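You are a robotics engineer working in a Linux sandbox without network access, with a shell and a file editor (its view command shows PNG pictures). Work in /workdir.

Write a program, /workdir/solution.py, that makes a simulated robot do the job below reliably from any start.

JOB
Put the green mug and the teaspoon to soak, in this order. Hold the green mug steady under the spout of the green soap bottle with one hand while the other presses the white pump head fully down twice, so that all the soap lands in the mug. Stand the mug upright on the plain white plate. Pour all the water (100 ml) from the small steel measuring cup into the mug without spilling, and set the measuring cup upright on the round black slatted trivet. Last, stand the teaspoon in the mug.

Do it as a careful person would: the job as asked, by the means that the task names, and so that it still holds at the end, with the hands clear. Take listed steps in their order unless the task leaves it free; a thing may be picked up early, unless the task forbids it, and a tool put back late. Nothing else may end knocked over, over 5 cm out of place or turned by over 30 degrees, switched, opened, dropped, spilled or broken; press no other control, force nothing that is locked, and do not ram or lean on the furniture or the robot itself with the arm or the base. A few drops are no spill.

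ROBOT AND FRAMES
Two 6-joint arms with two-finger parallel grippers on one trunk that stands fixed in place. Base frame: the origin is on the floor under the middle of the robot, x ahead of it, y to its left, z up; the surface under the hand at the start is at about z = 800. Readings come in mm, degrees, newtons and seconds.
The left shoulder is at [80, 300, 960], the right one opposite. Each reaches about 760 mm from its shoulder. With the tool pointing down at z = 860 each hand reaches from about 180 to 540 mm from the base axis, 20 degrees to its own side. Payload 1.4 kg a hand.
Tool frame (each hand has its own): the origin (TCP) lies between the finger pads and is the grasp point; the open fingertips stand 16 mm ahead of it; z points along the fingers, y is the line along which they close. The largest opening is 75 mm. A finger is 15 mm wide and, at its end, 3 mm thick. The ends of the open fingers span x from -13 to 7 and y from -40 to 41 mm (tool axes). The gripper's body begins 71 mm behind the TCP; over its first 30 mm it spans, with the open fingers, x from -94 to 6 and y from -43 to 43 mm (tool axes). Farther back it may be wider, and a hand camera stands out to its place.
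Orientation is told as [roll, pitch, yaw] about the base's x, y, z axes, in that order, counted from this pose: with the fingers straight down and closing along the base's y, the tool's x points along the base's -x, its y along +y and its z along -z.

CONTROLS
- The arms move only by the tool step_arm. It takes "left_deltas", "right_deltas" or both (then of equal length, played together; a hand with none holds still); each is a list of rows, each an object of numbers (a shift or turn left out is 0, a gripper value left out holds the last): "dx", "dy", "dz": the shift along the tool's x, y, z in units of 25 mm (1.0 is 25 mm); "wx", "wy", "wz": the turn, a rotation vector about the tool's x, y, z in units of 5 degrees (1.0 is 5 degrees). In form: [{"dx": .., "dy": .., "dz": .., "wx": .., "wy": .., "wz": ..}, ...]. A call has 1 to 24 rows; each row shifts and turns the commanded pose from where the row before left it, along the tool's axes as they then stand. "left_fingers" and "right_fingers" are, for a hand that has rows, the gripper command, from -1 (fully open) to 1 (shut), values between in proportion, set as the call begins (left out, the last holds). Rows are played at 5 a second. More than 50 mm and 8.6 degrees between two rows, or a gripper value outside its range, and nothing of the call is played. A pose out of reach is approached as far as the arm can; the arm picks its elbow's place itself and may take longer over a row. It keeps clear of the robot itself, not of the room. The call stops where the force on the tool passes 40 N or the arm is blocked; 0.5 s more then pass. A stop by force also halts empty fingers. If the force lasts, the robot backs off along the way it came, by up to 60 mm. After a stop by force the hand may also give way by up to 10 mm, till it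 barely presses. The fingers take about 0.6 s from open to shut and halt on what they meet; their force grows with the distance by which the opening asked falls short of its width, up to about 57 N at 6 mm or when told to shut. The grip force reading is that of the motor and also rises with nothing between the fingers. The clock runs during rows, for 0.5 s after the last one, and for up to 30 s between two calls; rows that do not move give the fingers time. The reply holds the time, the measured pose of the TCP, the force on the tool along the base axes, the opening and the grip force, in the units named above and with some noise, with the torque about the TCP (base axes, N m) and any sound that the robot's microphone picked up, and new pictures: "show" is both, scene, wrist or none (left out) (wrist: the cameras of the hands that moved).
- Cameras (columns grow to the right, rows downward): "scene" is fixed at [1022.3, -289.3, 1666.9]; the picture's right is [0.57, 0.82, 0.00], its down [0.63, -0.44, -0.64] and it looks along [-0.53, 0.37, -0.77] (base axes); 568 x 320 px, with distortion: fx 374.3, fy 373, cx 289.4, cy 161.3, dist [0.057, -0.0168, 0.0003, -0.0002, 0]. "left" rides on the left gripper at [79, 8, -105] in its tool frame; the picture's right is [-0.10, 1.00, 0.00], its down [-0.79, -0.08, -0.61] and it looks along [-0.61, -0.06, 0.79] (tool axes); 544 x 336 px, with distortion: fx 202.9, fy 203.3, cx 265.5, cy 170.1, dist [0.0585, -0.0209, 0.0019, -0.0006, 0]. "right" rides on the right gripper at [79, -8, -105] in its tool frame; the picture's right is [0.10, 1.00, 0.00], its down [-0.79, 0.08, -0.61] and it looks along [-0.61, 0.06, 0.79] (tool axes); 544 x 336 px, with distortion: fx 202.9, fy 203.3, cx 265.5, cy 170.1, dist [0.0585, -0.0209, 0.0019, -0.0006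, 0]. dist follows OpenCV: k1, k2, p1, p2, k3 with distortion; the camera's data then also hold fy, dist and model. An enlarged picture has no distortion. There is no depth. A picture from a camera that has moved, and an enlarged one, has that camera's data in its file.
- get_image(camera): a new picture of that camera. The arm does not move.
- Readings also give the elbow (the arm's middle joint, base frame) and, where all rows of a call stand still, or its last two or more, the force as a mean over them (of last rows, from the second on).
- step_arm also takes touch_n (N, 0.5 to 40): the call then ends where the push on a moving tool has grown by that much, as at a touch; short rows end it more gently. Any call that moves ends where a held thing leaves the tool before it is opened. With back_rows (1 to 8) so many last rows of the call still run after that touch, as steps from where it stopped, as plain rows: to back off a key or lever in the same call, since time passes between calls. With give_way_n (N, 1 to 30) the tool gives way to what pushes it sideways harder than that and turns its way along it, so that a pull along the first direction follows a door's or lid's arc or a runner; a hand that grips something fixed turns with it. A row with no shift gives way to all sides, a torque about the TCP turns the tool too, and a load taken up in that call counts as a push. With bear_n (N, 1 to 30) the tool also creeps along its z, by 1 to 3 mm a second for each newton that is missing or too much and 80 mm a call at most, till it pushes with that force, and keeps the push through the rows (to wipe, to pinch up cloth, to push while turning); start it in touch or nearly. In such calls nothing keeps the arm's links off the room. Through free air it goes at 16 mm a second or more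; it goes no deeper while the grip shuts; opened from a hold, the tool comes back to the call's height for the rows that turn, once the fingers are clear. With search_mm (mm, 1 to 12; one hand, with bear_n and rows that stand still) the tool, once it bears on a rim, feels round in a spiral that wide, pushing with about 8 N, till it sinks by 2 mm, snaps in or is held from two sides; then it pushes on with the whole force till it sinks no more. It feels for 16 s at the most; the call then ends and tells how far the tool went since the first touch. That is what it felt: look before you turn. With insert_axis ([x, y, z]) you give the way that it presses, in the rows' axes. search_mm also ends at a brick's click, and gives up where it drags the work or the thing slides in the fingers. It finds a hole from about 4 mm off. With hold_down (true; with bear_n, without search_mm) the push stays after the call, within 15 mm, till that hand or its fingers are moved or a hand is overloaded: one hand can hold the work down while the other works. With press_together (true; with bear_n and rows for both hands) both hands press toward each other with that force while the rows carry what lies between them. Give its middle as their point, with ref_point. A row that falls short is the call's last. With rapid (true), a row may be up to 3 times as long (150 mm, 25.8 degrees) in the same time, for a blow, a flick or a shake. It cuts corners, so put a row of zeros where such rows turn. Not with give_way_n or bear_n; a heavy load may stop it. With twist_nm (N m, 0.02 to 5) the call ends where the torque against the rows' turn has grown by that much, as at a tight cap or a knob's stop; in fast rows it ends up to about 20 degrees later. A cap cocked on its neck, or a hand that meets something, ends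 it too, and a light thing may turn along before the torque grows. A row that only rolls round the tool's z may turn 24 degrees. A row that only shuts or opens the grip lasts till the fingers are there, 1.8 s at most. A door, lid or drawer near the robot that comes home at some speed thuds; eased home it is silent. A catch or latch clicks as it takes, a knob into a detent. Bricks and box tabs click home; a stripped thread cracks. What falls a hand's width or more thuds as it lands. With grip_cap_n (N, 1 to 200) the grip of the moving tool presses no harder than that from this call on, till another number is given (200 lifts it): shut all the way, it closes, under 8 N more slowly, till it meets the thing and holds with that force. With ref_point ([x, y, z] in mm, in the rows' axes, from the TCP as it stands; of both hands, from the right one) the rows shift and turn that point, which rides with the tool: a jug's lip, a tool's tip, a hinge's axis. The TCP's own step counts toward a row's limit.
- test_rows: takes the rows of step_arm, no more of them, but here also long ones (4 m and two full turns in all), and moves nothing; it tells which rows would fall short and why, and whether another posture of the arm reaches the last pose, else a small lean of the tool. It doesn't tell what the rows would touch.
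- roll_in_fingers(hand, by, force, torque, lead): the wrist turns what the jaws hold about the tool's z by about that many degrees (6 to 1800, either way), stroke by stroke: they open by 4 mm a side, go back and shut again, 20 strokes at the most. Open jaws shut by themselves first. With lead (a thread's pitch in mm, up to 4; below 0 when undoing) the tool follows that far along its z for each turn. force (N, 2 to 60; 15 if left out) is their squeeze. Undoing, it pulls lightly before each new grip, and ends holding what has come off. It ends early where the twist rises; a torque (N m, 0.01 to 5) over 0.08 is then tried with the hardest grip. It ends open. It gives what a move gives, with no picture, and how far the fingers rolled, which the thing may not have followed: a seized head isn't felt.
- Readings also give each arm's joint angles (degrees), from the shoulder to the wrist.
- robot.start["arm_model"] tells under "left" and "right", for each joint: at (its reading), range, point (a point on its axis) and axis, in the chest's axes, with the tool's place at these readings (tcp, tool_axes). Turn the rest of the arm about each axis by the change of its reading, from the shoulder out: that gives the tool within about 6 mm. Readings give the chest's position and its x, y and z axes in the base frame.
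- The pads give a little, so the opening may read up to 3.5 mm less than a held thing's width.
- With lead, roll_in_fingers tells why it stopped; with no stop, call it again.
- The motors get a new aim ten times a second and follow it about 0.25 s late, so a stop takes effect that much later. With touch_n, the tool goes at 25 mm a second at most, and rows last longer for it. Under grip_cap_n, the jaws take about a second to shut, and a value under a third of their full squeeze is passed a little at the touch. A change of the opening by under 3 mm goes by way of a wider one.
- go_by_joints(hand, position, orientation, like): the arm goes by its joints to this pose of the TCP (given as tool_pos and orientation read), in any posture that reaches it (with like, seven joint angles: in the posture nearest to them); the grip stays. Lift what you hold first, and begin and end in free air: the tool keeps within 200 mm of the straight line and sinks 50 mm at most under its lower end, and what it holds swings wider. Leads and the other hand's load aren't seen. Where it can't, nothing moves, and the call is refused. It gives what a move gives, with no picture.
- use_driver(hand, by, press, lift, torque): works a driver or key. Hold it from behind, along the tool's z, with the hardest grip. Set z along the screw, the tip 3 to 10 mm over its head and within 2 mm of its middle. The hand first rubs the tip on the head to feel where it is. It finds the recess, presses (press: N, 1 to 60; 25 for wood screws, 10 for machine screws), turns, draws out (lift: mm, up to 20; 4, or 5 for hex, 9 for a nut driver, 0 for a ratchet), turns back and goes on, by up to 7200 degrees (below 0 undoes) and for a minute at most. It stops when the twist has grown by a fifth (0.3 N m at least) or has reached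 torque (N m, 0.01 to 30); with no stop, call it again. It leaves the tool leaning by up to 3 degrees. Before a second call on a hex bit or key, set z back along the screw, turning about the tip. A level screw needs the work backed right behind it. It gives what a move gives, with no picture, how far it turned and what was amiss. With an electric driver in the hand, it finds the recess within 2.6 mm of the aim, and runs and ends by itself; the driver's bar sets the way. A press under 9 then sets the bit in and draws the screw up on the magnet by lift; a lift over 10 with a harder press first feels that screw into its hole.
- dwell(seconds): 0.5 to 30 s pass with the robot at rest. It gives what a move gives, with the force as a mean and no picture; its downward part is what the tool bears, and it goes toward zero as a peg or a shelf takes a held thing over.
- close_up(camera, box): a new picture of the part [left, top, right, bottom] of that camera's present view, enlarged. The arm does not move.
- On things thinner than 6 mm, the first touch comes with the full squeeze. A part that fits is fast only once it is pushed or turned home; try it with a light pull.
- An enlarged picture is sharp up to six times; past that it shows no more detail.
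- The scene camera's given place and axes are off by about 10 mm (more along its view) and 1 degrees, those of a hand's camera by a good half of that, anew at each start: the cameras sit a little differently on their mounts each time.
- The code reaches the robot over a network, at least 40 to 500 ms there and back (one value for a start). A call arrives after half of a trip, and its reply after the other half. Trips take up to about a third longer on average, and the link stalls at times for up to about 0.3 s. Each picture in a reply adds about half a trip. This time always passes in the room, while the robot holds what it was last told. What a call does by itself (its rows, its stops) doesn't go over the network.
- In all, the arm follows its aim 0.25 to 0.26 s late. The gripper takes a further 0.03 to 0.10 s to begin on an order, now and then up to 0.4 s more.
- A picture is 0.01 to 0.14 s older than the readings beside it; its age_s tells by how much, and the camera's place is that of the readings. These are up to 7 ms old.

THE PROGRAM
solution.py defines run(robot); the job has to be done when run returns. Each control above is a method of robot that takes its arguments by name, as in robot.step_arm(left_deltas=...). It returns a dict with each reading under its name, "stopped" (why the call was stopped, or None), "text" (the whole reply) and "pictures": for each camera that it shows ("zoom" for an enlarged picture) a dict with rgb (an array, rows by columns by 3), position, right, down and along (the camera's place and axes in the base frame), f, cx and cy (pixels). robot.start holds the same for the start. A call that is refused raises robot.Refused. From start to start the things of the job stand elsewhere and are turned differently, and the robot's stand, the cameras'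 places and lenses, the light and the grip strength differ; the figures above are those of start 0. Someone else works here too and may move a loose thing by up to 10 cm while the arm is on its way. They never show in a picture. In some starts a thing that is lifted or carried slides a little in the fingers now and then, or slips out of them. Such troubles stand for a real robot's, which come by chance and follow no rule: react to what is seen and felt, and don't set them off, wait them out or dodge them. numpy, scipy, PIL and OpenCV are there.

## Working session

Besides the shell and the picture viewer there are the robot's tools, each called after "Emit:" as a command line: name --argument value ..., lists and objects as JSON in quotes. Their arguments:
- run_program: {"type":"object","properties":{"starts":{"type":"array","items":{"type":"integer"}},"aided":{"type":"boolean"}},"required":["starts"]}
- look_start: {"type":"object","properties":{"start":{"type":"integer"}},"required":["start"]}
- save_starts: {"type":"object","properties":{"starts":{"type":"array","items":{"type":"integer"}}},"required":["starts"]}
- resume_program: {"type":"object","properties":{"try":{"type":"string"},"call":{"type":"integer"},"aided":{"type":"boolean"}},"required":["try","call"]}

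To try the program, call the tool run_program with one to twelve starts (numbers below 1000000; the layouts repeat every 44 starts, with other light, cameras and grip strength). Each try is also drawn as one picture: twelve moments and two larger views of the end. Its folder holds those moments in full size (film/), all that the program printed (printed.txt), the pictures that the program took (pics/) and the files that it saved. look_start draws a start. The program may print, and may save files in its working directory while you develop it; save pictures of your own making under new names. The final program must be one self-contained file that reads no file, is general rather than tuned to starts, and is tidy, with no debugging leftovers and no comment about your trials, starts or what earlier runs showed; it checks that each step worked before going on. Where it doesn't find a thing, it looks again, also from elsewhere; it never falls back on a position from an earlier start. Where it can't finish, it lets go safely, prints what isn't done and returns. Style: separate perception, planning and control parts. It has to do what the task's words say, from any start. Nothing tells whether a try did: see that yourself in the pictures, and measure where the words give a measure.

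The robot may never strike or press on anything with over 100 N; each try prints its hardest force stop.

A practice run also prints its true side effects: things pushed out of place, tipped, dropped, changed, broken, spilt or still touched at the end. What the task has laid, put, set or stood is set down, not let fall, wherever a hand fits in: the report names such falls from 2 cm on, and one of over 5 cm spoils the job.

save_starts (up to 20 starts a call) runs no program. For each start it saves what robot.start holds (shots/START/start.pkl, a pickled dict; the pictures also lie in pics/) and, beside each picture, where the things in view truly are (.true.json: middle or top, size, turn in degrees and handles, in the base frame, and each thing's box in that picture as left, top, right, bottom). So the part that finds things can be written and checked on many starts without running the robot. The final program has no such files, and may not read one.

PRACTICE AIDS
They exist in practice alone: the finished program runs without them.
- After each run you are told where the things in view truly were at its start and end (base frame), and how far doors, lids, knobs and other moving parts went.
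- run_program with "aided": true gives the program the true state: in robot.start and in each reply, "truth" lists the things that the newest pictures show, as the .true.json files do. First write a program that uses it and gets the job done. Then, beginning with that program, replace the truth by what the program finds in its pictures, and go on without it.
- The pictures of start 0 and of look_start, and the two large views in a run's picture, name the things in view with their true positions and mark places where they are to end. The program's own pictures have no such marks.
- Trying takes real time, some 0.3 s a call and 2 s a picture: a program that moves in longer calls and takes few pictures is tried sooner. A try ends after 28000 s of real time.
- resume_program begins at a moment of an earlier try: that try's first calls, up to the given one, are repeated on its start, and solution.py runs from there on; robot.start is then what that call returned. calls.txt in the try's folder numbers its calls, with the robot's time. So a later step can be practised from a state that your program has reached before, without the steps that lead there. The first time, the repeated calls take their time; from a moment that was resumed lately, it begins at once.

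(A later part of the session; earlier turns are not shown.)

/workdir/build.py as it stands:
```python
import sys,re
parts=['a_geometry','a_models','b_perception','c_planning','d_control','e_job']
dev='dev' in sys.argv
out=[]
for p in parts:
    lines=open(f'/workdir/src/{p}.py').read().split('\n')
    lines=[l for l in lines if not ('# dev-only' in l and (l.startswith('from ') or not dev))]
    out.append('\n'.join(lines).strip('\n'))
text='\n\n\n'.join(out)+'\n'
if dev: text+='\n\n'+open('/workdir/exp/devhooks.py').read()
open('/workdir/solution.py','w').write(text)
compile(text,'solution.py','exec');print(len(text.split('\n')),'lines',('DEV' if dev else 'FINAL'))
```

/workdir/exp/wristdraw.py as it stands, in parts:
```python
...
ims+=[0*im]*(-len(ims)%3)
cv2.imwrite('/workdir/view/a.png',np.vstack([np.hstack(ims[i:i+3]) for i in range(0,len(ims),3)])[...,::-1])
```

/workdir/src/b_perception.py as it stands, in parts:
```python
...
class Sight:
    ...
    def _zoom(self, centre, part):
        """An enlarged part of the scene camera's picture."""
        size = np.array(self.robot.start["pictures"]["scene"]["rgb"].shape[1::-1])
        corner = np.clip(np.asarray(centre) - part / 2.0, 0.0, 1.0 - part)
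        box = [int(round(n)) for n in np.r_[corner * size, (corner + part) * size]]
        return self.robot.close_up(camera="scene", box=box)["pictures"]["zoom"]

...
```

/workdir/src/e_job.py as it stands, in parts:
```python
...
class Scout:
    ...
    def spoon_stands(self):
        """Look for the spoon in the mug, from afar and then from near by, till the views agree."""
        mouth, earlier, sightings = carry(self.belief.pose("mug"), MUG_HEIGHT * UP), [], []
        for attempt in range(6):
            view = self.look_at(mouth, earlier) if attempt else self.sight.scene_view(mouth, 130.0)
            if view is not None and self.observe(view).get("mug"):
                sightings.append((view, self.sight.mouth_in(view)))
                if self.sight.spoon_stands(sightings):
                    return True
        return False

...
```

```bash
cd /workdir && sed -n '/^class Mover/,$p' src/d_control.py; grep -n "^def \(pointing\|standing\|stood_up\|lean_of\|yaw_of\|on_table\|between\)" -A9 src/*.py | grep -v "^--" | cut -d- -f3- | cut -c1-170 | grep -v "^$"
```

```text
class Mover:
    """Moves both arms among the things. Poses are where the tools truly are."""

    WATCH_DISTANCE = 90.0

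    def __init__(self, arms, planner):
        self.arms, self.planner, self.belief = arms, planner, planner.belief
        self.floor, self.trails = TABLE_Z, {}
        for side, arm in arms.items():
            arm.partner, arm.listener = arms[other_side(side)], self.belief.read

    def held(self, side):
        return next((name for name, holder in self.belief.holder.items() if holder == side), None)

    def space(self, side):
        return self.planner.space(side, hollow=("mug",), floor=self.floor)

    def _route(self, side, joints):
        arm, name = self.arms[side], self.held(side)
        router = Router(self.space(side), arm.opening, name, None if name is None else inverse(self.belief.local(name)))
        legs = router.route(arm.goal, joints)
        if legs is None and side in self.trails:
            legs = router.route_back(arm.goal, joints, self.trails[side])
        if legs:
            self.trails[side] = np.vstack(legs)
        return legs

    def go(self, side, joints, watch=None):
        """Take an arm to a posture along a free route, if there is one; call watch shortly before it arrives."""
        arm, speed = self.arms[side], 0.9 if self.held(side) is None else 0.6
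        if np.abs(joints - arm.goal).max() < 0.5:
            return True
        legs = joint_room(joints) > 0.0 and self._route(side, joints)
        for leg in legs or ():
            near = length(forward(leg, side)[:, :3, 3] - forward(joints, side)[:3, 3]) < self.WATCH_DISTANCE
            if watch is not None and near[-1] and not near[0]:
                if not arm.follow(leg[:near.argmax()], speed):
                    return False
                watch()
                leg = leg[near.argmax():]
            if not arm.follow(leg, speed):
                return False
        return bool(legs)

    def go_to(self, side, tool, watch=None):
        return self.go(side, self.space(side).joints(tool), watch)

    def sweep(self, side, tools, speed=0.4, load=None):
        """Take the tool through these poses."""
        path = self.space(side).joints(tools)
        if joint_room(path).min() < -1.0 or not self.arms[side].follow(path, speed, load):
            raise Trouble(f"the {side} arm does not reach")

    def goal(self, side):
        return self.space(side).tool(self.arms[side].goal)

    def glide(self, side, tool, speed=0.4, load=None):
        self.sweep(side, between(self.goal(side), tool, 8), speed, load)

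    def aim(self, side, tool, speed=0.4):
        """Go straight to a pose and correct what the soft joints leave."""
        self.glide(side, tool, speed)
        if not self.arms[side].settle():
            raise Trouble(f"something holds the {side} hand up")

    def rise(self, side, height):
        """Lift an empty hand out from among the things."""
        arm = self.arms[side]
        if self.belief.tool(side)[2, 3] < height - 15.0:
            for leg in way_up(self.planner.space(side, hollow=("mug",)), arm.goal, arm.opening, height) or ():
                if not arm.follow(leg, 0.5):
                    return

    def headroom(self, side, tool):
        """How far to lift a thing that has been taken at this pose: something may stand out over it."""
        name, heights = self.held(side), np.array([22.0, 35.0, HOVER])
        load = load_beads(name, inverse(self.belief.local(name)))
        costs = self.space(side).strain(raised(tool, heights)[:, None], self.arms[side].opening, load, tuple(PROFILES))
        return heights[np.argmin(costs - 0.03 * heights)]

    def sweep_high(self, side, tools, height, ignore):
        """Take the held thing through these poses, raised by as much of a height as there is room for. Tells if there was a way."""
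        name, shares = self.held(side), np.array([0.0, 0.5, 1.0])
        lifts = height * np.outer(shares, ramp(np.arange(len(tools) + 1), 0.0, 0.25 * len(tools)))
        lifts[:, -1] = height
        paths = raised(np.concatenate([tools, tools[-1:]]), lifts)
        costs = self.space(side).strain(paths, self.arms[side].opening, load_beads(name, inverse(self.belief.local(name))), ignore)
        if np.isfinite(costs).any():
            self.sweep(side, paths[np.argmin(costs - 2.0 * shares)], 0.8)
        return np.isfinite(costs).any()

    def back_off(self, side):
        """Draw open fingers back from what they have let go of, as far as there is room, and lift them."""
        space, start = self.planner.space(side, hollow=("mug",)), self.goal(side)
        aways = start @ shift(np.outer([-35.0, -22.0, -10.0, 0.0], UP))
        costs = space.strain(np.stack([aways, raised(aways, 30.0), raised(aways, 60.0)], 1), self.arms[side].opening)
        away = aways[np.argmin(costs + [0.0, 0.5, 1.0, 1.5])] if np.isfinite(costs).any() else start
        self.glide(side, away, 0.2, load=0.0)
        self.glide(side, raised(away, 60.0))

    def park(self, side):
        if not self.go(side, PARK[side]):
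            self.rise(side, CLEAR_HEIGHT)
            if not self.go(side, PARK[side]):
                raise Trouble(f"the {side} arm finds no way back")
src/a_geometry.py:109:def standing(x, y, yaw=0.0, z=TABLE_Z):
    """Pose of a thing that stands upright."""
    x, y, yaw, z = np.broadcast_arrays(x, y, yaw, z)
    return shift(np.stack([x, y, z], -1)) @ turn("z", yaw)
src/a_geometry.py:115:def yaw_of(poses):
    return azimuth_of(poses[..., :3, 0])
src/a_geometry.py:119:def lean_of(poses):
    return np.degrees(np.arccos(np.clip(poses[..., 2, 2], -1.0, 1.0)))
src/a_geometry.py:123:def on_table(pose):
    return pose[2, 3] < TABLE_Z + 4.0 and lean_of(pose) < 3.0
src/a_geometry.py:127:def stood_up(poses, level):
    """Where things with these poses stand once they are let go on a level."""
    return standing(poses[..., 0, 3], poses[..., 1, 3], yaw_of(poses), level)
src/a_geometry.py:132:def between(first, last, count):
    """Evenly spaced poses on the straight way from one pose to another."""
    return first @ twist(np.linspace(0.0, 1.0, count)[:, None] * untwist(inverse(first) @ last))
# ---- The arm. Joints: base yaw, shoulder, elbow, wrist pitch, wrist side, roll. ----
FINGERS_DOWN = np.diag([-1.0, 1.0, -1.0, 1.0])
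UPPER_ARM = 264.0
FOREARM = np.array([245.0, 0.0, 60.0])
src/a_geometry.py:155:def pointing(position, heading, tilt):
    """Tool pose whose fingers close level and tilt from straight down toward a heading."""
    return shift(position) @ turn("z", heading) @ turn("y", -np.asarray(tilt, float)) @ FINGERS_DOWN
def link_poses(joints, side):
    """Frames of the six joints, and the tool's."""
    q = np.moveaxis(np.asarray(joints, float), -1, 0)
    base = shift(arm_root(side)) @ turn("z", q[0])
    upper = base @ shift([SHOULDER_OFFSET, 0, 0]) @ turn("y", q[1])
```

```bash
cd /workdir && grep -n "spoon_stands" -B1 runs/065_start265/log.txt | cut -c1-160; sed -i 's/for attempt in range(6):/for attempt in range(7):/' src/e_job.py && python3 build.py final && python3 tools/unused.py; python3 -m pyflakes solution.py 2>/dev/null | head; diff exp/final_059.py solution.py; cp solution.py exp/final_066.py
```

```text
450- 541.9    view 122 scene plate:0.79/0.8/0 mug:0.83/1.0/0 roll:?0.59/0.4/0,?0.60/0.4/0 
451: 541.9   spoon_stands 1 False
--
455- 546.2    view 123 right plate:0.76/0.5/0 mug:0.56/0.6/0 roll:0.72/0.7/1 
456: 546.2   spoon_stands 2 False
--
460- 552.1    view 124 right bottle:?0.81/0.3/0,?0.80/0.3/0 trivet:?0.85/0.4/1 plate:?0.65/0.3/0,?0.64/0.3/0 mug:0.58/0.7/1 
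461: 552.1   spoon_stands 3 False
--
465- 559.3    view 125 right plate:0.50/0.4/0 mug:0.67/0.7/0 roll:0.60/0.4/0 
466: 559.3   spoon_stands 4 False
--
470- 563.3    view 126 right plate:?0.69/0.3/1,?0.72/0.3/0 mug:0.81/0.5/1 roll:0.67/0.4/0 
471: 563.3   spoon_stands 5 True
2528 lines FINAL
492a493,496
>     def blot(self, line, width):
>         """Leave out what lies on a line (in the camera's frame)."""
>         cv2.polylines(self.cover, [np.int32(self.pixels(line) + 0.5)], False, 0.0, int(width * self.f / line[:, 2].mean() + 2.5))
> 
942,947c946,957
<     def spoon_stands(self, view):
<         """How surely, from 0 to 1, the spoon's handle shows over the rim of the mug."""
<         mug = self._hide(view, ("mug", "plate")) @ self.belief.pose("mug")
<         outline = Outline(marks([(0, 0, -22), (0, 0, 38)], 14, 2.6).astype(np.float32), None)
<         around, skew, lean = (grid.ravel() for grid in np.mgrid[:360:3.0, -30:31:15.0, 14:39:6.0])
<         poses = mug @ turn("z", around) @ shift([MUG_RADIUS - 6.0, 0.0, MUG_HEIGHT]) @ turn("z", skew) @ turn("y", lean)
---
>     def mouth_in(self, view):
>         """The unturned pose of the mug in a view, from which its rim is blotted out, as that looks much like a spoon's handle."""
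>         mug = self._hide(view, ("mug", "plate")) @ shift(self.belief.pose("mug")[:3, 3])
>         view.blot(carry(mug, arc(37.4, 94.6)), 5.0)
>         return mug
> 
>     def spoon_stands(self, sightings):
>         """Whether several views, each given with the mug's pose in it, show a spoon's handle at the same place over the rim."""
>         outline = Outline(marks([(0, 0, -12), (0, 0, 40)], 14, 2.8).astype(np.float32))
>         around, skew, lean = (grid.ravel() for grid in np.mgrid[:360:3.0, -30:31:10.0, 14:45:6.0])
>         poses = turn("z", around) @ shift([MUG_RADIUS - 6.0, 0.0, MUG_HEIGHT]) @ turn("z", skew) @ turn("y", lean)
>         merit = sum(evidence(*view.judge(outline, mug @ poses, 1.5)) for view, mug in sightings)
949,951c959,963
<         best = poses[peaks(poses[:, :3, 3], evidence(*view.judge(outline, poses, 1.5)), 5.0, 6)]
<         found = max((match(view, outline, pose, spread, self.rng) for pose in best), key=lambda one: evidence(one.fit, one.share))
<         return ramp(found.fit, 0.45, 0.75) * (found.share > 0.7)
---
>         for pose in poses[peaks(carry(poses, 20.0 * UP), merit, 5.0, 6)]:
>             found = [match(view, outline, mug @ pose, spread, self.rng) for view, mug in sightings]
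>             if sum(ramp(one.fit * one.share, 0.15, 0.42) for one in found) >= 2.0:
>                 return True
>         return False
2058,2060c2070,2072
<         """Look for the spoon in the mug, from afar and then from near by."""
<         mouth, earlier, sureness = carry(self.belief.pose("mug"), MUG_HEIGHT * UP), [], 0.0
<         for attempt in range(4):
---
>         """Look for the spoon in the mug, from afar and then from near by, till the views agree."""
>         mouth, earlier, sightings = carry(self.belief.pose("mug"), MUG_HEIGHT * UP), [], []
>         for attempt in range(7):
2063,2065c2075,2077
<                 sureness += self.sight.spoon_stands(view)
<             if sureness >= 1.0:
<                 return True
---
>                 sightings.append((view, self.sight.mouth_in(view)))
>                 if self.sight.spoon_stands(sightings):
>                     return True
```

Emit:
run_program --starts '[272,273,274,275,276,277,278,279,280,281,282,283]'

```text
start 272: the program ran to its end; ended at 508 s after 523 calls; force stops 0; side effects: none; picture: runs/066_start272/film.png
truly, at the start (base frame, mm): mug middle [396.0, -123.0, 847.0], turned 124.0 degrees; soap pump middle [569.0, -200.0, 965.0], slid to -0.0 (shut 0.0, open 13.0); side plate middle [381.0, -439.0, 810.0], turned 112.0 degrees; measuring cup middle [422.0, 133.0, 826.0], turned -164.0 degrees; trivet middle [765.0, -101.0, 809.0], turned -175.0 degrees; teaspoon middle [574.0, 128.0, 807.0], turned -78.0 degrees; soap bottle middle [580.0, -200.0, 866.0], turned 0.0 degrees; kitchen roll middle [370.0, -650.0, 915.0], turned 90.0 degrees; small tray middle [767.0, -374.0, 810.0], turned 90.0 degrees; plastic cup middle [773.0, -424.0, 841.0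], turned 65.0 degrees; measuring jug middle [780.0, 150.0, 872.0], turned 50.0 degrees
truly, at the end (base frame, mm): mug middle [382.0, -422.0, 854.0], turned 81.0 degrees; soap pump middle [569.0, -200.0, 965.0], slid to -0.0 (shut 0.0, open 13.0); side plate middle [381.0, -439.0, 810.0], turned 112.0 degrees; measuring cup middle [692.0, -81.0, 844.0], turned 180.0 degrees; trivet middle [765.0, -101.0, 809.0], turned -175.0 degrees; teaspoon middle [391.0, -458.0, 877.0], turned 129.0 degrees; kitchen roll middle [370.0, -650.0, 915.0], turned 90.0 degrees
truly, parts that move: soap pump slides from 0 (shut) to 13 (open) mm: -0 at the start, -0 to 2.9 on the way, -0 at the end
All steps done.

start 273: the program ran to its end; ended at 585 s after 521 calls; force stops 0; side effects: none; picture: runs/066_start273/film.png
truly, at the start (base frame, mm): mug middle [363.0, -196.0, 847.0], turned 164.0 degrees; soap pump middle [569.0, -200.0, 965.0], slid to -0.0 (shut 0.0, open 13.0); side plate middle [403.0, -412.0, 810.0], turned -33.0 degrees; measuring cup middle [527.0, -40.0, 826.0], turned 155.0 degrees; trivet middle [764.0, -104.0, 809.0], turned 73.0 degrees; teaspoon middle [565.0, 114.0, 807.0], turned 38.0 degrees; soap bottle middle [580.0, -200.0, 866.0], turned 0.0 degrees; kitchen roll middle [370.0, -650.0, 915.0], turned 90.0 degrees; small tray middle [767.0, -374.0, 810.0], turned 90.0 degrees; plastic cup middle [773.0, -424.0, 841.0], turned 65.0 degrees; measuring jug middle [780.0, 150.0, 872.0], turned 50.0 degrees
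truly, at the end (base frame, mm): mug middle [391.0, -403.0, 854.0], turned 135.0 degrees; soap pump middle [569.0, -200.0, 965.0], slid to -0.0 (shut 0.0, open 13.0); side plate middle [403.0, -412.0, 810.0], turned -33.0 degrees; measuring cup middle [705.0, -95.0, 844.0], turned 180.0 degrees; trivet middle [764.0, -104.0, 809.0], turned 73.0 degrees; teaspoon middle [401.0, -436.0, 877.0], turned 74.0 degrees; kitchen roll middle [370.0, -650.0, 915.0], turned 90.0 degrees
truly, parts that move: soap pump slides from 0 (shut) to 13 (open) mm: -0 at the start, -0 to 2.5 on the way, -0 at the end; thermometer button slides from 0 (shut) to 2 (open) mm: -0 at the start, -0 to -0 on the way, -0 at the end
soap in the mug: the mug is no longer in the fingers
teaspoon in the mug: the spoon is no longer in the fingers
teaspoon in the mug: the left arm was stopped: stopped in row 1 (right hand): the held thing left the tool; the commanded pose is now the measured one
All steps done.

start 274: the program ran to its end; ended at 658 s after 599 calls; force stops 0; side effects: none; picture: runs/066_start274/film.png
truly, at the start (base frame, mm): mug middle [433.0, -21.0, 847.0], turned 18.0 degrees; soap pump middle [569.0, 0.0, 965.0], slid to -0.0 (shut 0.0, open 13.0); side plate middle [417.0, -253.0, 810.0], turned -100.0 degrees; measuring cup middle [454.0, 211.0, 826.0], turned -21.0 degrees; trivet middle [763.0, 102.0, 809.0], turned 174.0 degrees; teaspoon middle [591.0, 394.0, 807.0], turned 104.0 degrees; kitchen roll middle [370.0, -450.0, 915.0], turned 90.0 degrees; soap bottle middle [580.0, 0.0, 866.0], turned 0.0 degrees; plastic cup middle [773.0, -224.0, 841.0], turned 65.0 degrees; measuring jug middle [780.0, 350.0, 872.0], turned 50.0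 degrees; small tray middle [767.0, -174.0, 810.0], turned 90.0 degrees; frying pan middle [736.0, -416.0, 840.0], turned 109.0 degrees
truly, at the end (base frame, mm): mug middle [429.0, -266.0, 854.0], turned -45.0 degrees; soap pump middle [569.0, 0.0, 965.0], slid to -0.0 (shut 0.0, open 13.0); side plate middle [417.0, -253.0, 810.0], turned -100.0 degrees; measuring cup middle [706.0, 118.0, 844.0], turned 166.0 degrees; trivet middle [763.0, 102.0, 809.0], turned 174.0 degrees; teaspoon middle [432.0, -272.0, 878.0], turned 130.0 degrees; kitchen roll middle [370.0, -450.0, 915.0], turned 90.0 degrees
truly, parts that move: soap pump slides from 0 (shut) to 13 (open) mm: -0 at the start, -0 to 3.8 on the way, -0 at the end
teaspoon in the mug: the spoon has been moved
teaspoon in the mug: the left arm was stopped: stopped in row 5 (left hand): the held thing left the tool; the commanded pose is now the measured one
All steps done.

start 275: the program ran to its end; ended at 420 s after 323 calls; force stops 0; side effects: stored mug tipped; picture: runs/066_start275/film.png
truly, at the start (base frame, mm): mug middle [333.0, -197.0, 847.0], turned -41.0 degrees; soap pump middle [519.0, -250.0, 965.0], slid to -0.0 (shut 0.0, open 13.0); side plate middle [378.0, -448.0, 810.0], turned 7.0 degrees; measuring cup middle [462.0, 122.0, 826.0], turned 38.0 degrees; trivet middle [700.0, -151.0, 809.0], turned 167.0 degrees; teaspoon middle [509.0, -91.0, 807.0], turned -87.0 degrees; soap bottle middle [530.0, -250.0, 866.0], turned 0.0 degrees; small tray middle [717.0, -424.0, 810.0], turned 90.0 degrees; plastic cup middle [723.0, -474.0, 841.0], turned 65.0 degrees; measuring jug middle [730.0, 100.0, 872.0], turned 50.0 degrees; kitchen roll middle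 [320.0, -700.0, 915.0], turned 90.0 degrees
truly, at the end (base frame, mm): mug middle [342.0, -242.0, 831.0], turned -19.0 degrees; soap pump middle [519.0, -250.0, 965.0], slid to -0.0 (shut 0.0, open 13.0); side plate middle [378.0, -448.0, 810.0], turned 7.0 degrees; measuring cup middle [462.0, 122.0, 826.0], turned 38.0 degrees; trivet middle [700.0, -151.0, 809.0], turned 167.0 degrees; teaspoon middle [509.0, -91.0, 807.0], turned -87.0 degrees; kitchen roll middle [320.0, -700.0, 915.0], turned 90.0 degrees
truly, parts that move: soap pump slides from 0 (shut) to 13 (open) mm: -0 at the start, -0 to -0 on the way, -0 at the end
soap in the mug: the right arm was stopped: stopped in row 8 (right hand): the held thing left the tool; the commanded pose is now the measured one
Giving up: the mug was not found
Not done: soap in the mug, mug on the plate, water in the mug, measuring cup on the trivet, teaspoon in the mug

start 276: the program ran to its end; ended at 752 s after 603 calls; force stops 0; side effects: none; picture: runs/066_start276/film.png
truly, at the start (base frame, mm): mug middle [374.0, -146.0, 847.0], turned -65.0 degrees; soap pump middle [519.0, -150.0, 965.0], slid to -0.0 (shut 0.0, open 13.0); side plate middle [379.0, -362.0, 810.0], turned -2.0 degrees; measuring cup middle [405.0, 79.0, 826.0], turned 25.0 degrees; trivet middle [704.0, -41.0, 809.0], turned 108.0 degrees; teaspoon middle [548.0, 135.0, 807.0], turned 91.0 degrees; soap bottle middle [530.0, -150.0, 866.0], turned 0.0 degrees; kitchen roll middle [320.0, -600.0, 915.0], turned 90.0 degrees; small tray middle [717.0, -324.0, 810.0], turned 90.0 degrees; plastic cup middle [723.0, -374.0, 841.0], turned 65.0 degrees; measuring jug middle [730.0, 200.0, 872.0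], turned 50.0 degrees
truly, at the end (base frame, mm): mug middle [367.0, -363.0, 854.0], turned 168.0 degrees; soap pump middle [519.0, -150.0, 965.0], slid to -0.0 (shut 0.0, open 13.0); side plate middle [379.0, -362.0, 810.0], turned -2.0 degrees; measuring cup middle [666.0, -38.0, 844.0], turned 180.0 degrees; trivet middle [704.0, -41.0, 809.0], turned 108.0 degrees; teaspoon middle [372.0, -387.0, 879.0], turned 60.0 degrees; kitchen roll middle [320.0, -600.0, 915.0], turned 90.0 degrees
truly, parts that move: soap pump slides from 0 (shut) to 13 (open) mm: -0 at the start, -0 to 3.6 on the way, -0 at the end; thermometer button slides from 0 (shut) to 2 (open) mm: -0 at the start, -0 to -0 on the way, -0 at the end
water in the mug: the cup slid in the fingers
teaspoon in the mug: the spoon is no longer in the fingers
All steps done.

start 277: the program ran to its end; ended at 545 s after 477 calls; force stops 0; side effects: none; picture: runs/066_start277/film.png
truly, at the start (base frame, mm): mug middle [318.0, -214.0, 847.0], turned -119.0 degrees; soap pump middle [469.0, -200.0, 965.0], slid to -0.0 (shut 0.0, open 13.0); side plate middle [390.0, -400.0, 810.0], turned 90.0 degrees; measuring cup middle [256.0, 95.0, 826.0], turned 122.0 degrees; trivet middle [714.0, -82.0, 809.0], turned 85.0 degrees; teaspoon middle [455.0, 40.0, 807.0], turned -46.0 degrees; soap bottle middle [480.0, -200.0, 866.0], turned 0.0 degrees; small tray middle [667.0, -374.0, 810.0], turned 90.0 degrees; plastic cup middle [673.0, -424.0, 841.0], turned 65.0 degrees; measuring jug middle [680.0, 150.0, 872.0], turned 50.0 degrees; kitchen roll middle [270.0, -650.0, 915.0], turned 90.0 degrees; probe thermometer middle [830.0, -390.0, 813.0], turned 86.0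 degrees
truly, at the end (base frame, mm): mug middle [385.0, -386.0, 854.0], turned 121.0 degrees; soap pump middle [469.0, -200.0, 965.0], slid to -0.0 (shut 0.0, open 13.0); side plate middle [390.0, -400.0, 810.0], turned 90.0 degrees; measuring cup middle [676.0, -83.0, 844.0], turned 179.0 degrees; trivet middle [714.0, -82.0, 809.0], turned 85.0 degrees; teaspoon middle [383.0, -418.0, 877.0], turned 59.0 degrees; kitchen roll middle [270.0, -650.0, 915.0], turned 90.0 degrees; soap bottle middle [480.0, -200.0, 866.0], turned 0.0 degrees
truly, parts that move: soap pump slides from 0 (shut) to 13 (open) mm: -0 at the start, -0 to 3 on the way, -0 at the end; thermometer button slides from 0 (shut) to 2 (open) mm: -0 at the start, -0 to -0 on the way, -0 at the end
All steps done.

start 278: the program ran to its end; ended at 594 s after 583 calls; force stops 0; side effects: none; picture: runs/066_start278/film.png
truly, at the start (base frame, mm): mug middle [317.0, -185.0, 847.0], turned -102.0 degrees; soap pump middle [469.0, -200.0, 965.0], slid to -0.0 (shut 0.0, open 13.0); side plate middle [337.0, -420.0, 810.0], turned -87.0 degrees; measuring cup middle [394.0, 1.0, 826.0], turned -123.0 degrees; trivet middle [718.0, -98.0, 809.0], turned 2.0 degrees; teaspoon middle [497.0, 198.0, 807.0], turned -104.0 degrees; soap bottle middle [480.0, -200.0, 866.0], turned 0.0 degrees; small tray middle [667.0, -374.0, 810.0], turned 90.0 degrees; plastic cup middle [673.0, -424.0, 841.0], turned 65.0 degrees; measuring jug middle [680.0, 150.0, 872.0], turned 50.0 degrees; kitchen roll middle [270.0, -650.0, 915.0], turned 90.0 degrees; probe thermometer middle [830.0, -390.0, 813.0], turned 86.0 degrees
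truly, at the end (base frame, mm): mug middle [329.0, -407.0, 854.0], turned 123.0 degrees; soap pump middle [469.0, -200.0, 965.0], slid to -0.0 (shut 0.0, open 13.0); side plate middle [337.0, -420.0, 810.0], turned -87.0 degrees; measuring cup middle [683.0, -97.0, 844.0], turned -180.0 degrees; trivet middle [718.0, -98.0, 809.0], turned 2.0 degrees; teaspoon middle [351.0, -440.0, 878.0], turned 127.0 degrees; kitchen roll middle [270.0, -650.0, 915.0], turned 90.0 degrees; soap bottle middle [480.0, -200.0, 866.0], turned 0.0 degrees
truly, parts that move: soap pump slides from 0 (shut) to 13 (open) mm: -0 at the start, -0 to 2.8 on the way, -0 at the end; thermometer button slides from 0 (shut) to 2 (open) mm: -0 at the start, -0 to -0 on the way, -0 at the end
soap in the mug: the mug slid in the fingers
teaspoon in the mug: the spoon needs another way
All steps done.

start 279: the program ran to its end; ended at 513 s after 515 calls; force stops 0; side effects: none; picture: runs/066_start279/film.png
truly, at the start (base frame, mm): mug middle [415.0, 86.0, 847.0], turned -53.0 degrees; soap pump middle [569.0, 0.0, 965.0], slid to -0.0 (shut 0.0, open 13.0); side plate middle [394.0, -227.0, 810.0], turned 6.0 degrees; measuring cup middle [391.0, 251.0, 826.0], turned 155.0 degrees; trivet middle [730.0, 87.0, 809.0], turned 2.0 degrees; teaspoon middle [610.0, 325.0, 807.0], turned -101.0 degrees; kitchen roll middle [370.0, -450.0, 915.0], turned 90.0 degrees; soap bottle middle [580.0, 0.0, 866.0], turned 0.0 degrees; plastic cup middle [773.0, -224.0, 841.0], turned 65.0 degrees; measuring jug middle [780.0, 350.0, 872.0], turned 50.0 degrees; small tray middle [767.0, -174.0, 810.0], turned 90.0 degrees; frying pan middle [736.0, -416.0, 840.0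], turned 109.0 degrees
truly, at the end (base frame, mm): mug middle [397.0, -253.0, 854.0], turned -95.0 degrees; soap pump middle [569.0, 0.0, 965.0], slid to -0.0 (shut 0.0, open 13.0); side plate middle [394.0, -227.0, 810.0], turned 6.0 degrees; measuring cup middle [693.0, 101.0, 844.0], turned 159.0 degrees; trivet middle [730.0, 87.0, 809.0], turned 2.0 degrees; teaspoon middle [398.0, -256.0, 877.0], turned 84.0 degrees; kitchen roll middle [370.0, -450.0, 915.0], turned 90.0 degrees
truly, parts that move: soap pump slides from 0 (shut) to 13 (open) mm: -0 at the start, -0 to 3 on the way, -0 at the end
teaspoon in the mug: the spoon has been moved
teaspoon in the mug: the left arm was stopped: stopped in row 14 (left hand): the held thing left the tool; the commanded pose is now the measured one
All steps done.

start 280: the program ran to its end; ended at 563 s after 509 calls; force stops 0; side effects: none; picture: runs/066_start280/film.png
truly, at the start (base frame, mm): mug middle [376.0, -184.0, 847.0], turned 5.0 degrees; soap pump middle [519.0, -250.0, 965.0], slid to -0.0 (shut 0.0, open 13.0); side plate middle [350.0, -442.0, 810.0], turned 30.0 degrees; measuring cup middle [429.0, 11.0, 826.0], turned -84.0 degrees; trivet middle [752.0, -148.0, 809.0], turned 5.0 degrees; teaspoon middle [604.0, -104.0, 807.0], turned 71.0 degrees; soap bottle middle [530.0, -250.0, 866.0], turned 0.0 degrees; small tray middle [717.0, -424.0, 810.0], turned 90.0 degrees; plastic cup middle [723.0, -474.0, 841.0], turned 65.0 degrees; measuring jug middle [730.0, 100.0, 872.0], turned 50.0 degrees; kitchen roll middle [320.0, -700.0, 915.0], turned 90.0 degrees
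truly, at the end (base frame, mm): mug middle [367.0, -460.0, 854.0], turned -52.0 degrees; soap pump middle [519.0, -250.0, 965.0], slid to -0.0 (shut 0.0, open 13.0); side plate middle [350.0, -442.0, 810.0], turned 30.0 degrees; measuring cup middle [713.0, -149.0, 844.0], turned -179.0 degrees; trivet middle [752.0, -148.0, 809.0], turned 5.0 degrees; teaspoon middle [377.0, -444.0, 876.0], turned -180.0 degrees; kitchen roll middle [320.0, -700.0, 915.0], turned 90.0 degrees; soap bottle middle [530.0, -250.0, 866.0], turned 0.0 degrees
truly, parts that move: soap pump slides from 0 (shut) to 13 (open) mm: -0 at the start, -0 to 2.5 on the way, -0 at the end; thermometer button slides from 0 (shut) to 2 (open) mm: -0 at the start, -0 to -0 on the way, -0 at the end
All steps done.

start 281: the program ran to its end; ended at 522 s after 529 calls; force stops 0; side effects: none; picture: runs/066_start281/film.png
truly, at the start (base frame, mm): mug middle [433.0, 49.0, 847.0], turned -28.0 degrees; soap pump middle [619.0, 50.0, 965.0], slid to -0.0 (shut 0.0, open 13.0); side plate middle [540.0, -150.0, 810.0], turned 90.0 degrees; measuring cup middle [507.0, 282.0, 826.0], turned -162.0 degrees; trivet middle [770.0, 180.0, 809.0], turned 90.0 degrees; teaspoon middle [665.0, 368.0, 807.0], turned 110.0 degrees; kitchen roll middle [420.0, -400.0, 915.0], turned 90.0 degrees; soap bottle middle [630.0, 50.0, 866.0], turned 0.0 degrees; frying pan middle [786.0, -366.0, 840.0], turned 109.0 degrees; plastic cup middle [823.0, -174.0, 841.0], turned 65.0 degrees; small tray middle [817.0, -124.0, 810.0], turned 90.0 degrees; skimmer middle [450.0, -700.0, 809.0], turned 90.0 degrees; tongs middle [585.0, -705.0, 815.0], turned 90.0 degrees; measuring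 jug middle [830.0, 400.0, 872.0], turned 50.0 degrees
truly, at the end (base frame, mm): mug middle [536.0, -167.0, 854.0], turned -102.0 degrees; soap pump middle [619.0, 50.0, 965.0], slid to -0.0 (shut 0.0, open 13.0); side plate middle [540.0, -150.0, 810.0], turned 90.0 degrees; measuring cup middle [733.0, 182.0, 844.0], turned -179.0 degrees; trivet middle [770.0, 180.0, 809.0], turned 90.0 degrees; teaspoon middle [555.0, -167.0, 878.0], turned 131.0 degrees; kitchen roll middle [420.0, -400.0, 915.0], turned 90.0 degrees
truly, parts that move: soap pump slides from 0 (shut) to 13 (open) mm: -0 at the start, -0 to 3.4 on the way, -0 at the end
All steps done.

start 282: the program ran to its end; ended at 713 s after 517 calls; force stops 0; side effects: none; picture: runs/066_start282/film.png
truly, at the start (base frame, mm): mug middle [346.0, -161.0, 847.0], turned 174.0 degrees; soap pump middle [569.0, -200.0, 965.0], slid to -0.0 (shut 0.0, open 13.0); side plate middle [419.0, -405.0, 810.0], turned -24.0 degrees; measuring cup middle [389.0, -37.0, 826.0], turned -180.0 degrees; trivet middle [745.0, -97.0, 809.0], turned 2.0 degrees; teaspoon middle [556.0, 173.0, 807.0], turned -112.0 degrees; soap bottle middle [580.0, -200.0, 866.0], turned 0.0 degrees; kitchen roll middle [370.0, -650.0, 915.0], turned 90.0 degrees; small tray middle [767.0, -374.0, 810.0], turned 90.0 degrees; plastic cup middle [773.0, -424.0, 841.0], turned 65.0 degrees; measuring jug middle [780.0, 150.0, 872.0], turned 50.0 degrees
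truly, at the end (base frame, mm): mug middle [417.0, -402.0, 854.0], turned 142.0 degrees; soap pump middle [569.0, -200.0, 965.0], slid to -0.0 (shut 0.0, open 13.0); side plate middle [419.0, -405.0, 810.0], turned -24.0 degrees; measuring cup middle [707.0, -100.0, 844.0], turned 179.0 degrees; trivet middle [745.0, -97.0, 809.0], turned 2.0 degrees; teaspoon middle [445.0, -428.0, 876.0], turned 140.0 degrees; kitchen roll middle [370.0, -650.0, 915.0], turned 90.0 degrees
truly, parts that move: soap pump slides from 0 (shut) to 13 (open) mm: -0 at the start, -0 to 3.3 on the way, -0 at the end; thermometer button slides from 0 (shut) to 2 (open) mm: -0 at the start, -0 to -0 on the way, -0 at the end
All steps done.

start 283: the program ran to its end; ended at 697 s after 549 calls; force stops 0; side effects: none; picture: runs/066_start283/film.png
truly, at the start (base frame, mm): mug middle [442.0, 68.0, 847.0], turned 90.0 degrees; soap pump middle [519.0, 50.0, 965.0], slid to -0.0 (shut 0.0, open 13.0); side plate middle [353.0, -168.0, 810.0], turned 152.0 degrees; measuring cup middle [342.0, 229.0, 826.0], turned -61.0 degrees; trivet middle [746.0, 191.0, 809.0], turned -179.0 degrees; teaspoon middle [535.0, 185.0, 807.0], turned 80.0 degrees; kitchen roll middle [320.0, -400.0, 915.0], turned 90.0 degrees; soap bottle middle [530.0, 50.0, 866.0], turned 0.0 degrees; frying pan middle [686.0, -366.0, 840.0], turned 109.0 degrees; measuring jug middle [730.0, 400.0, 872.0], turned 50.0 degrees; plastic cup middle [723.0, -174.0, 841.0], turned 65.0 degrees; small tray middle [717.0, -124.0, 810.0], turned 90.0 degrees; skimmer middle [350.0, -700.0, 809.0], turned 90.0 degrees; tongs middle [485.0, -705.0, 815.0], turned 90.0 degrees
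truly, at the end (base frame, mm): mug middle [358.0, -152.0, 854.0], turned 75.0 degrees; soap pump middle [519.0, 50.0, 965.0], slid to -0.0 (shut 0.0, open 13.0); side plate middle [353.0, -168.0, 810.0], turned 152.0 degrees; measuring cup middle [713.0, 208.0, 844.0], turned 149.0 degrees; trivet middle [746.0, 191.0, 809.0], turned -179.0 degrees; teaspoon middle [352.0, -189.0, 876.0], turned 91.0 degrees; kitchen roll middle [320.0, -400.0, 915.0], turned 90.0 degrees; skimmer middle [350.0, -700.0, 809.0], turned 90.0 degrees
truly, parts that move: soap pump slides from 0 (shut) to 13 (open) mm: -0 at the start, -0 to 2.7 on the way, -0 at the end; thermometer button slides from 0 (shut) to 2 (open) mm: -0 at the start, -0 to -0 on the way, -0 at the end
All steps done.
```

```bash
cd /workdir; ls runs/066_start272/film | tr '\n' ' '; python3 - <<'E'
import glob,cv2,numpy as np
t=[]
for n in range(272,284):
    f=sorted(glob.glob(f'runs/066_start{n}/pics/*_zoom.png'),key=lambda s:int(s.split('/')[-1].split('_')[0]))[-9:]
    import json
    ims=[cv2.imread(x) for x in f]
    H,W=ims[0].shape[:2];big=np.zeros((int(H*2.5),int(W*2.5),3),np.uint8)
    for i,im in enumerate(ims):
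        x,y=int((i//3)*.75*W),int((i%3)*.75*H);big[y:y+H,x:x+W]=im[:big.shape[0]-y,:big.shape[1]-x]
    big=cv2.resize(big[int(H*.6):,int(W*.25):int(W*2.25)],(533,285),interpolation=cv2.INTER_AREA);cv2.putText(big,str(n),(4,18),0,.6,(0,0,255),2);t.append(big)
cv2.imwrite('view/a.png',np.vstack([np.hstack(t[i:i+3]) for i in range(0,12,3)]))
E
```

```text
00_0s.png 01_38s.png 02_58s.png 03_92s.png 04_116s.png 05_149s.png 06_177s.png 07_225s.png 08_283s.png 09_355s.png 10_416s.png 11_508s.png 
```

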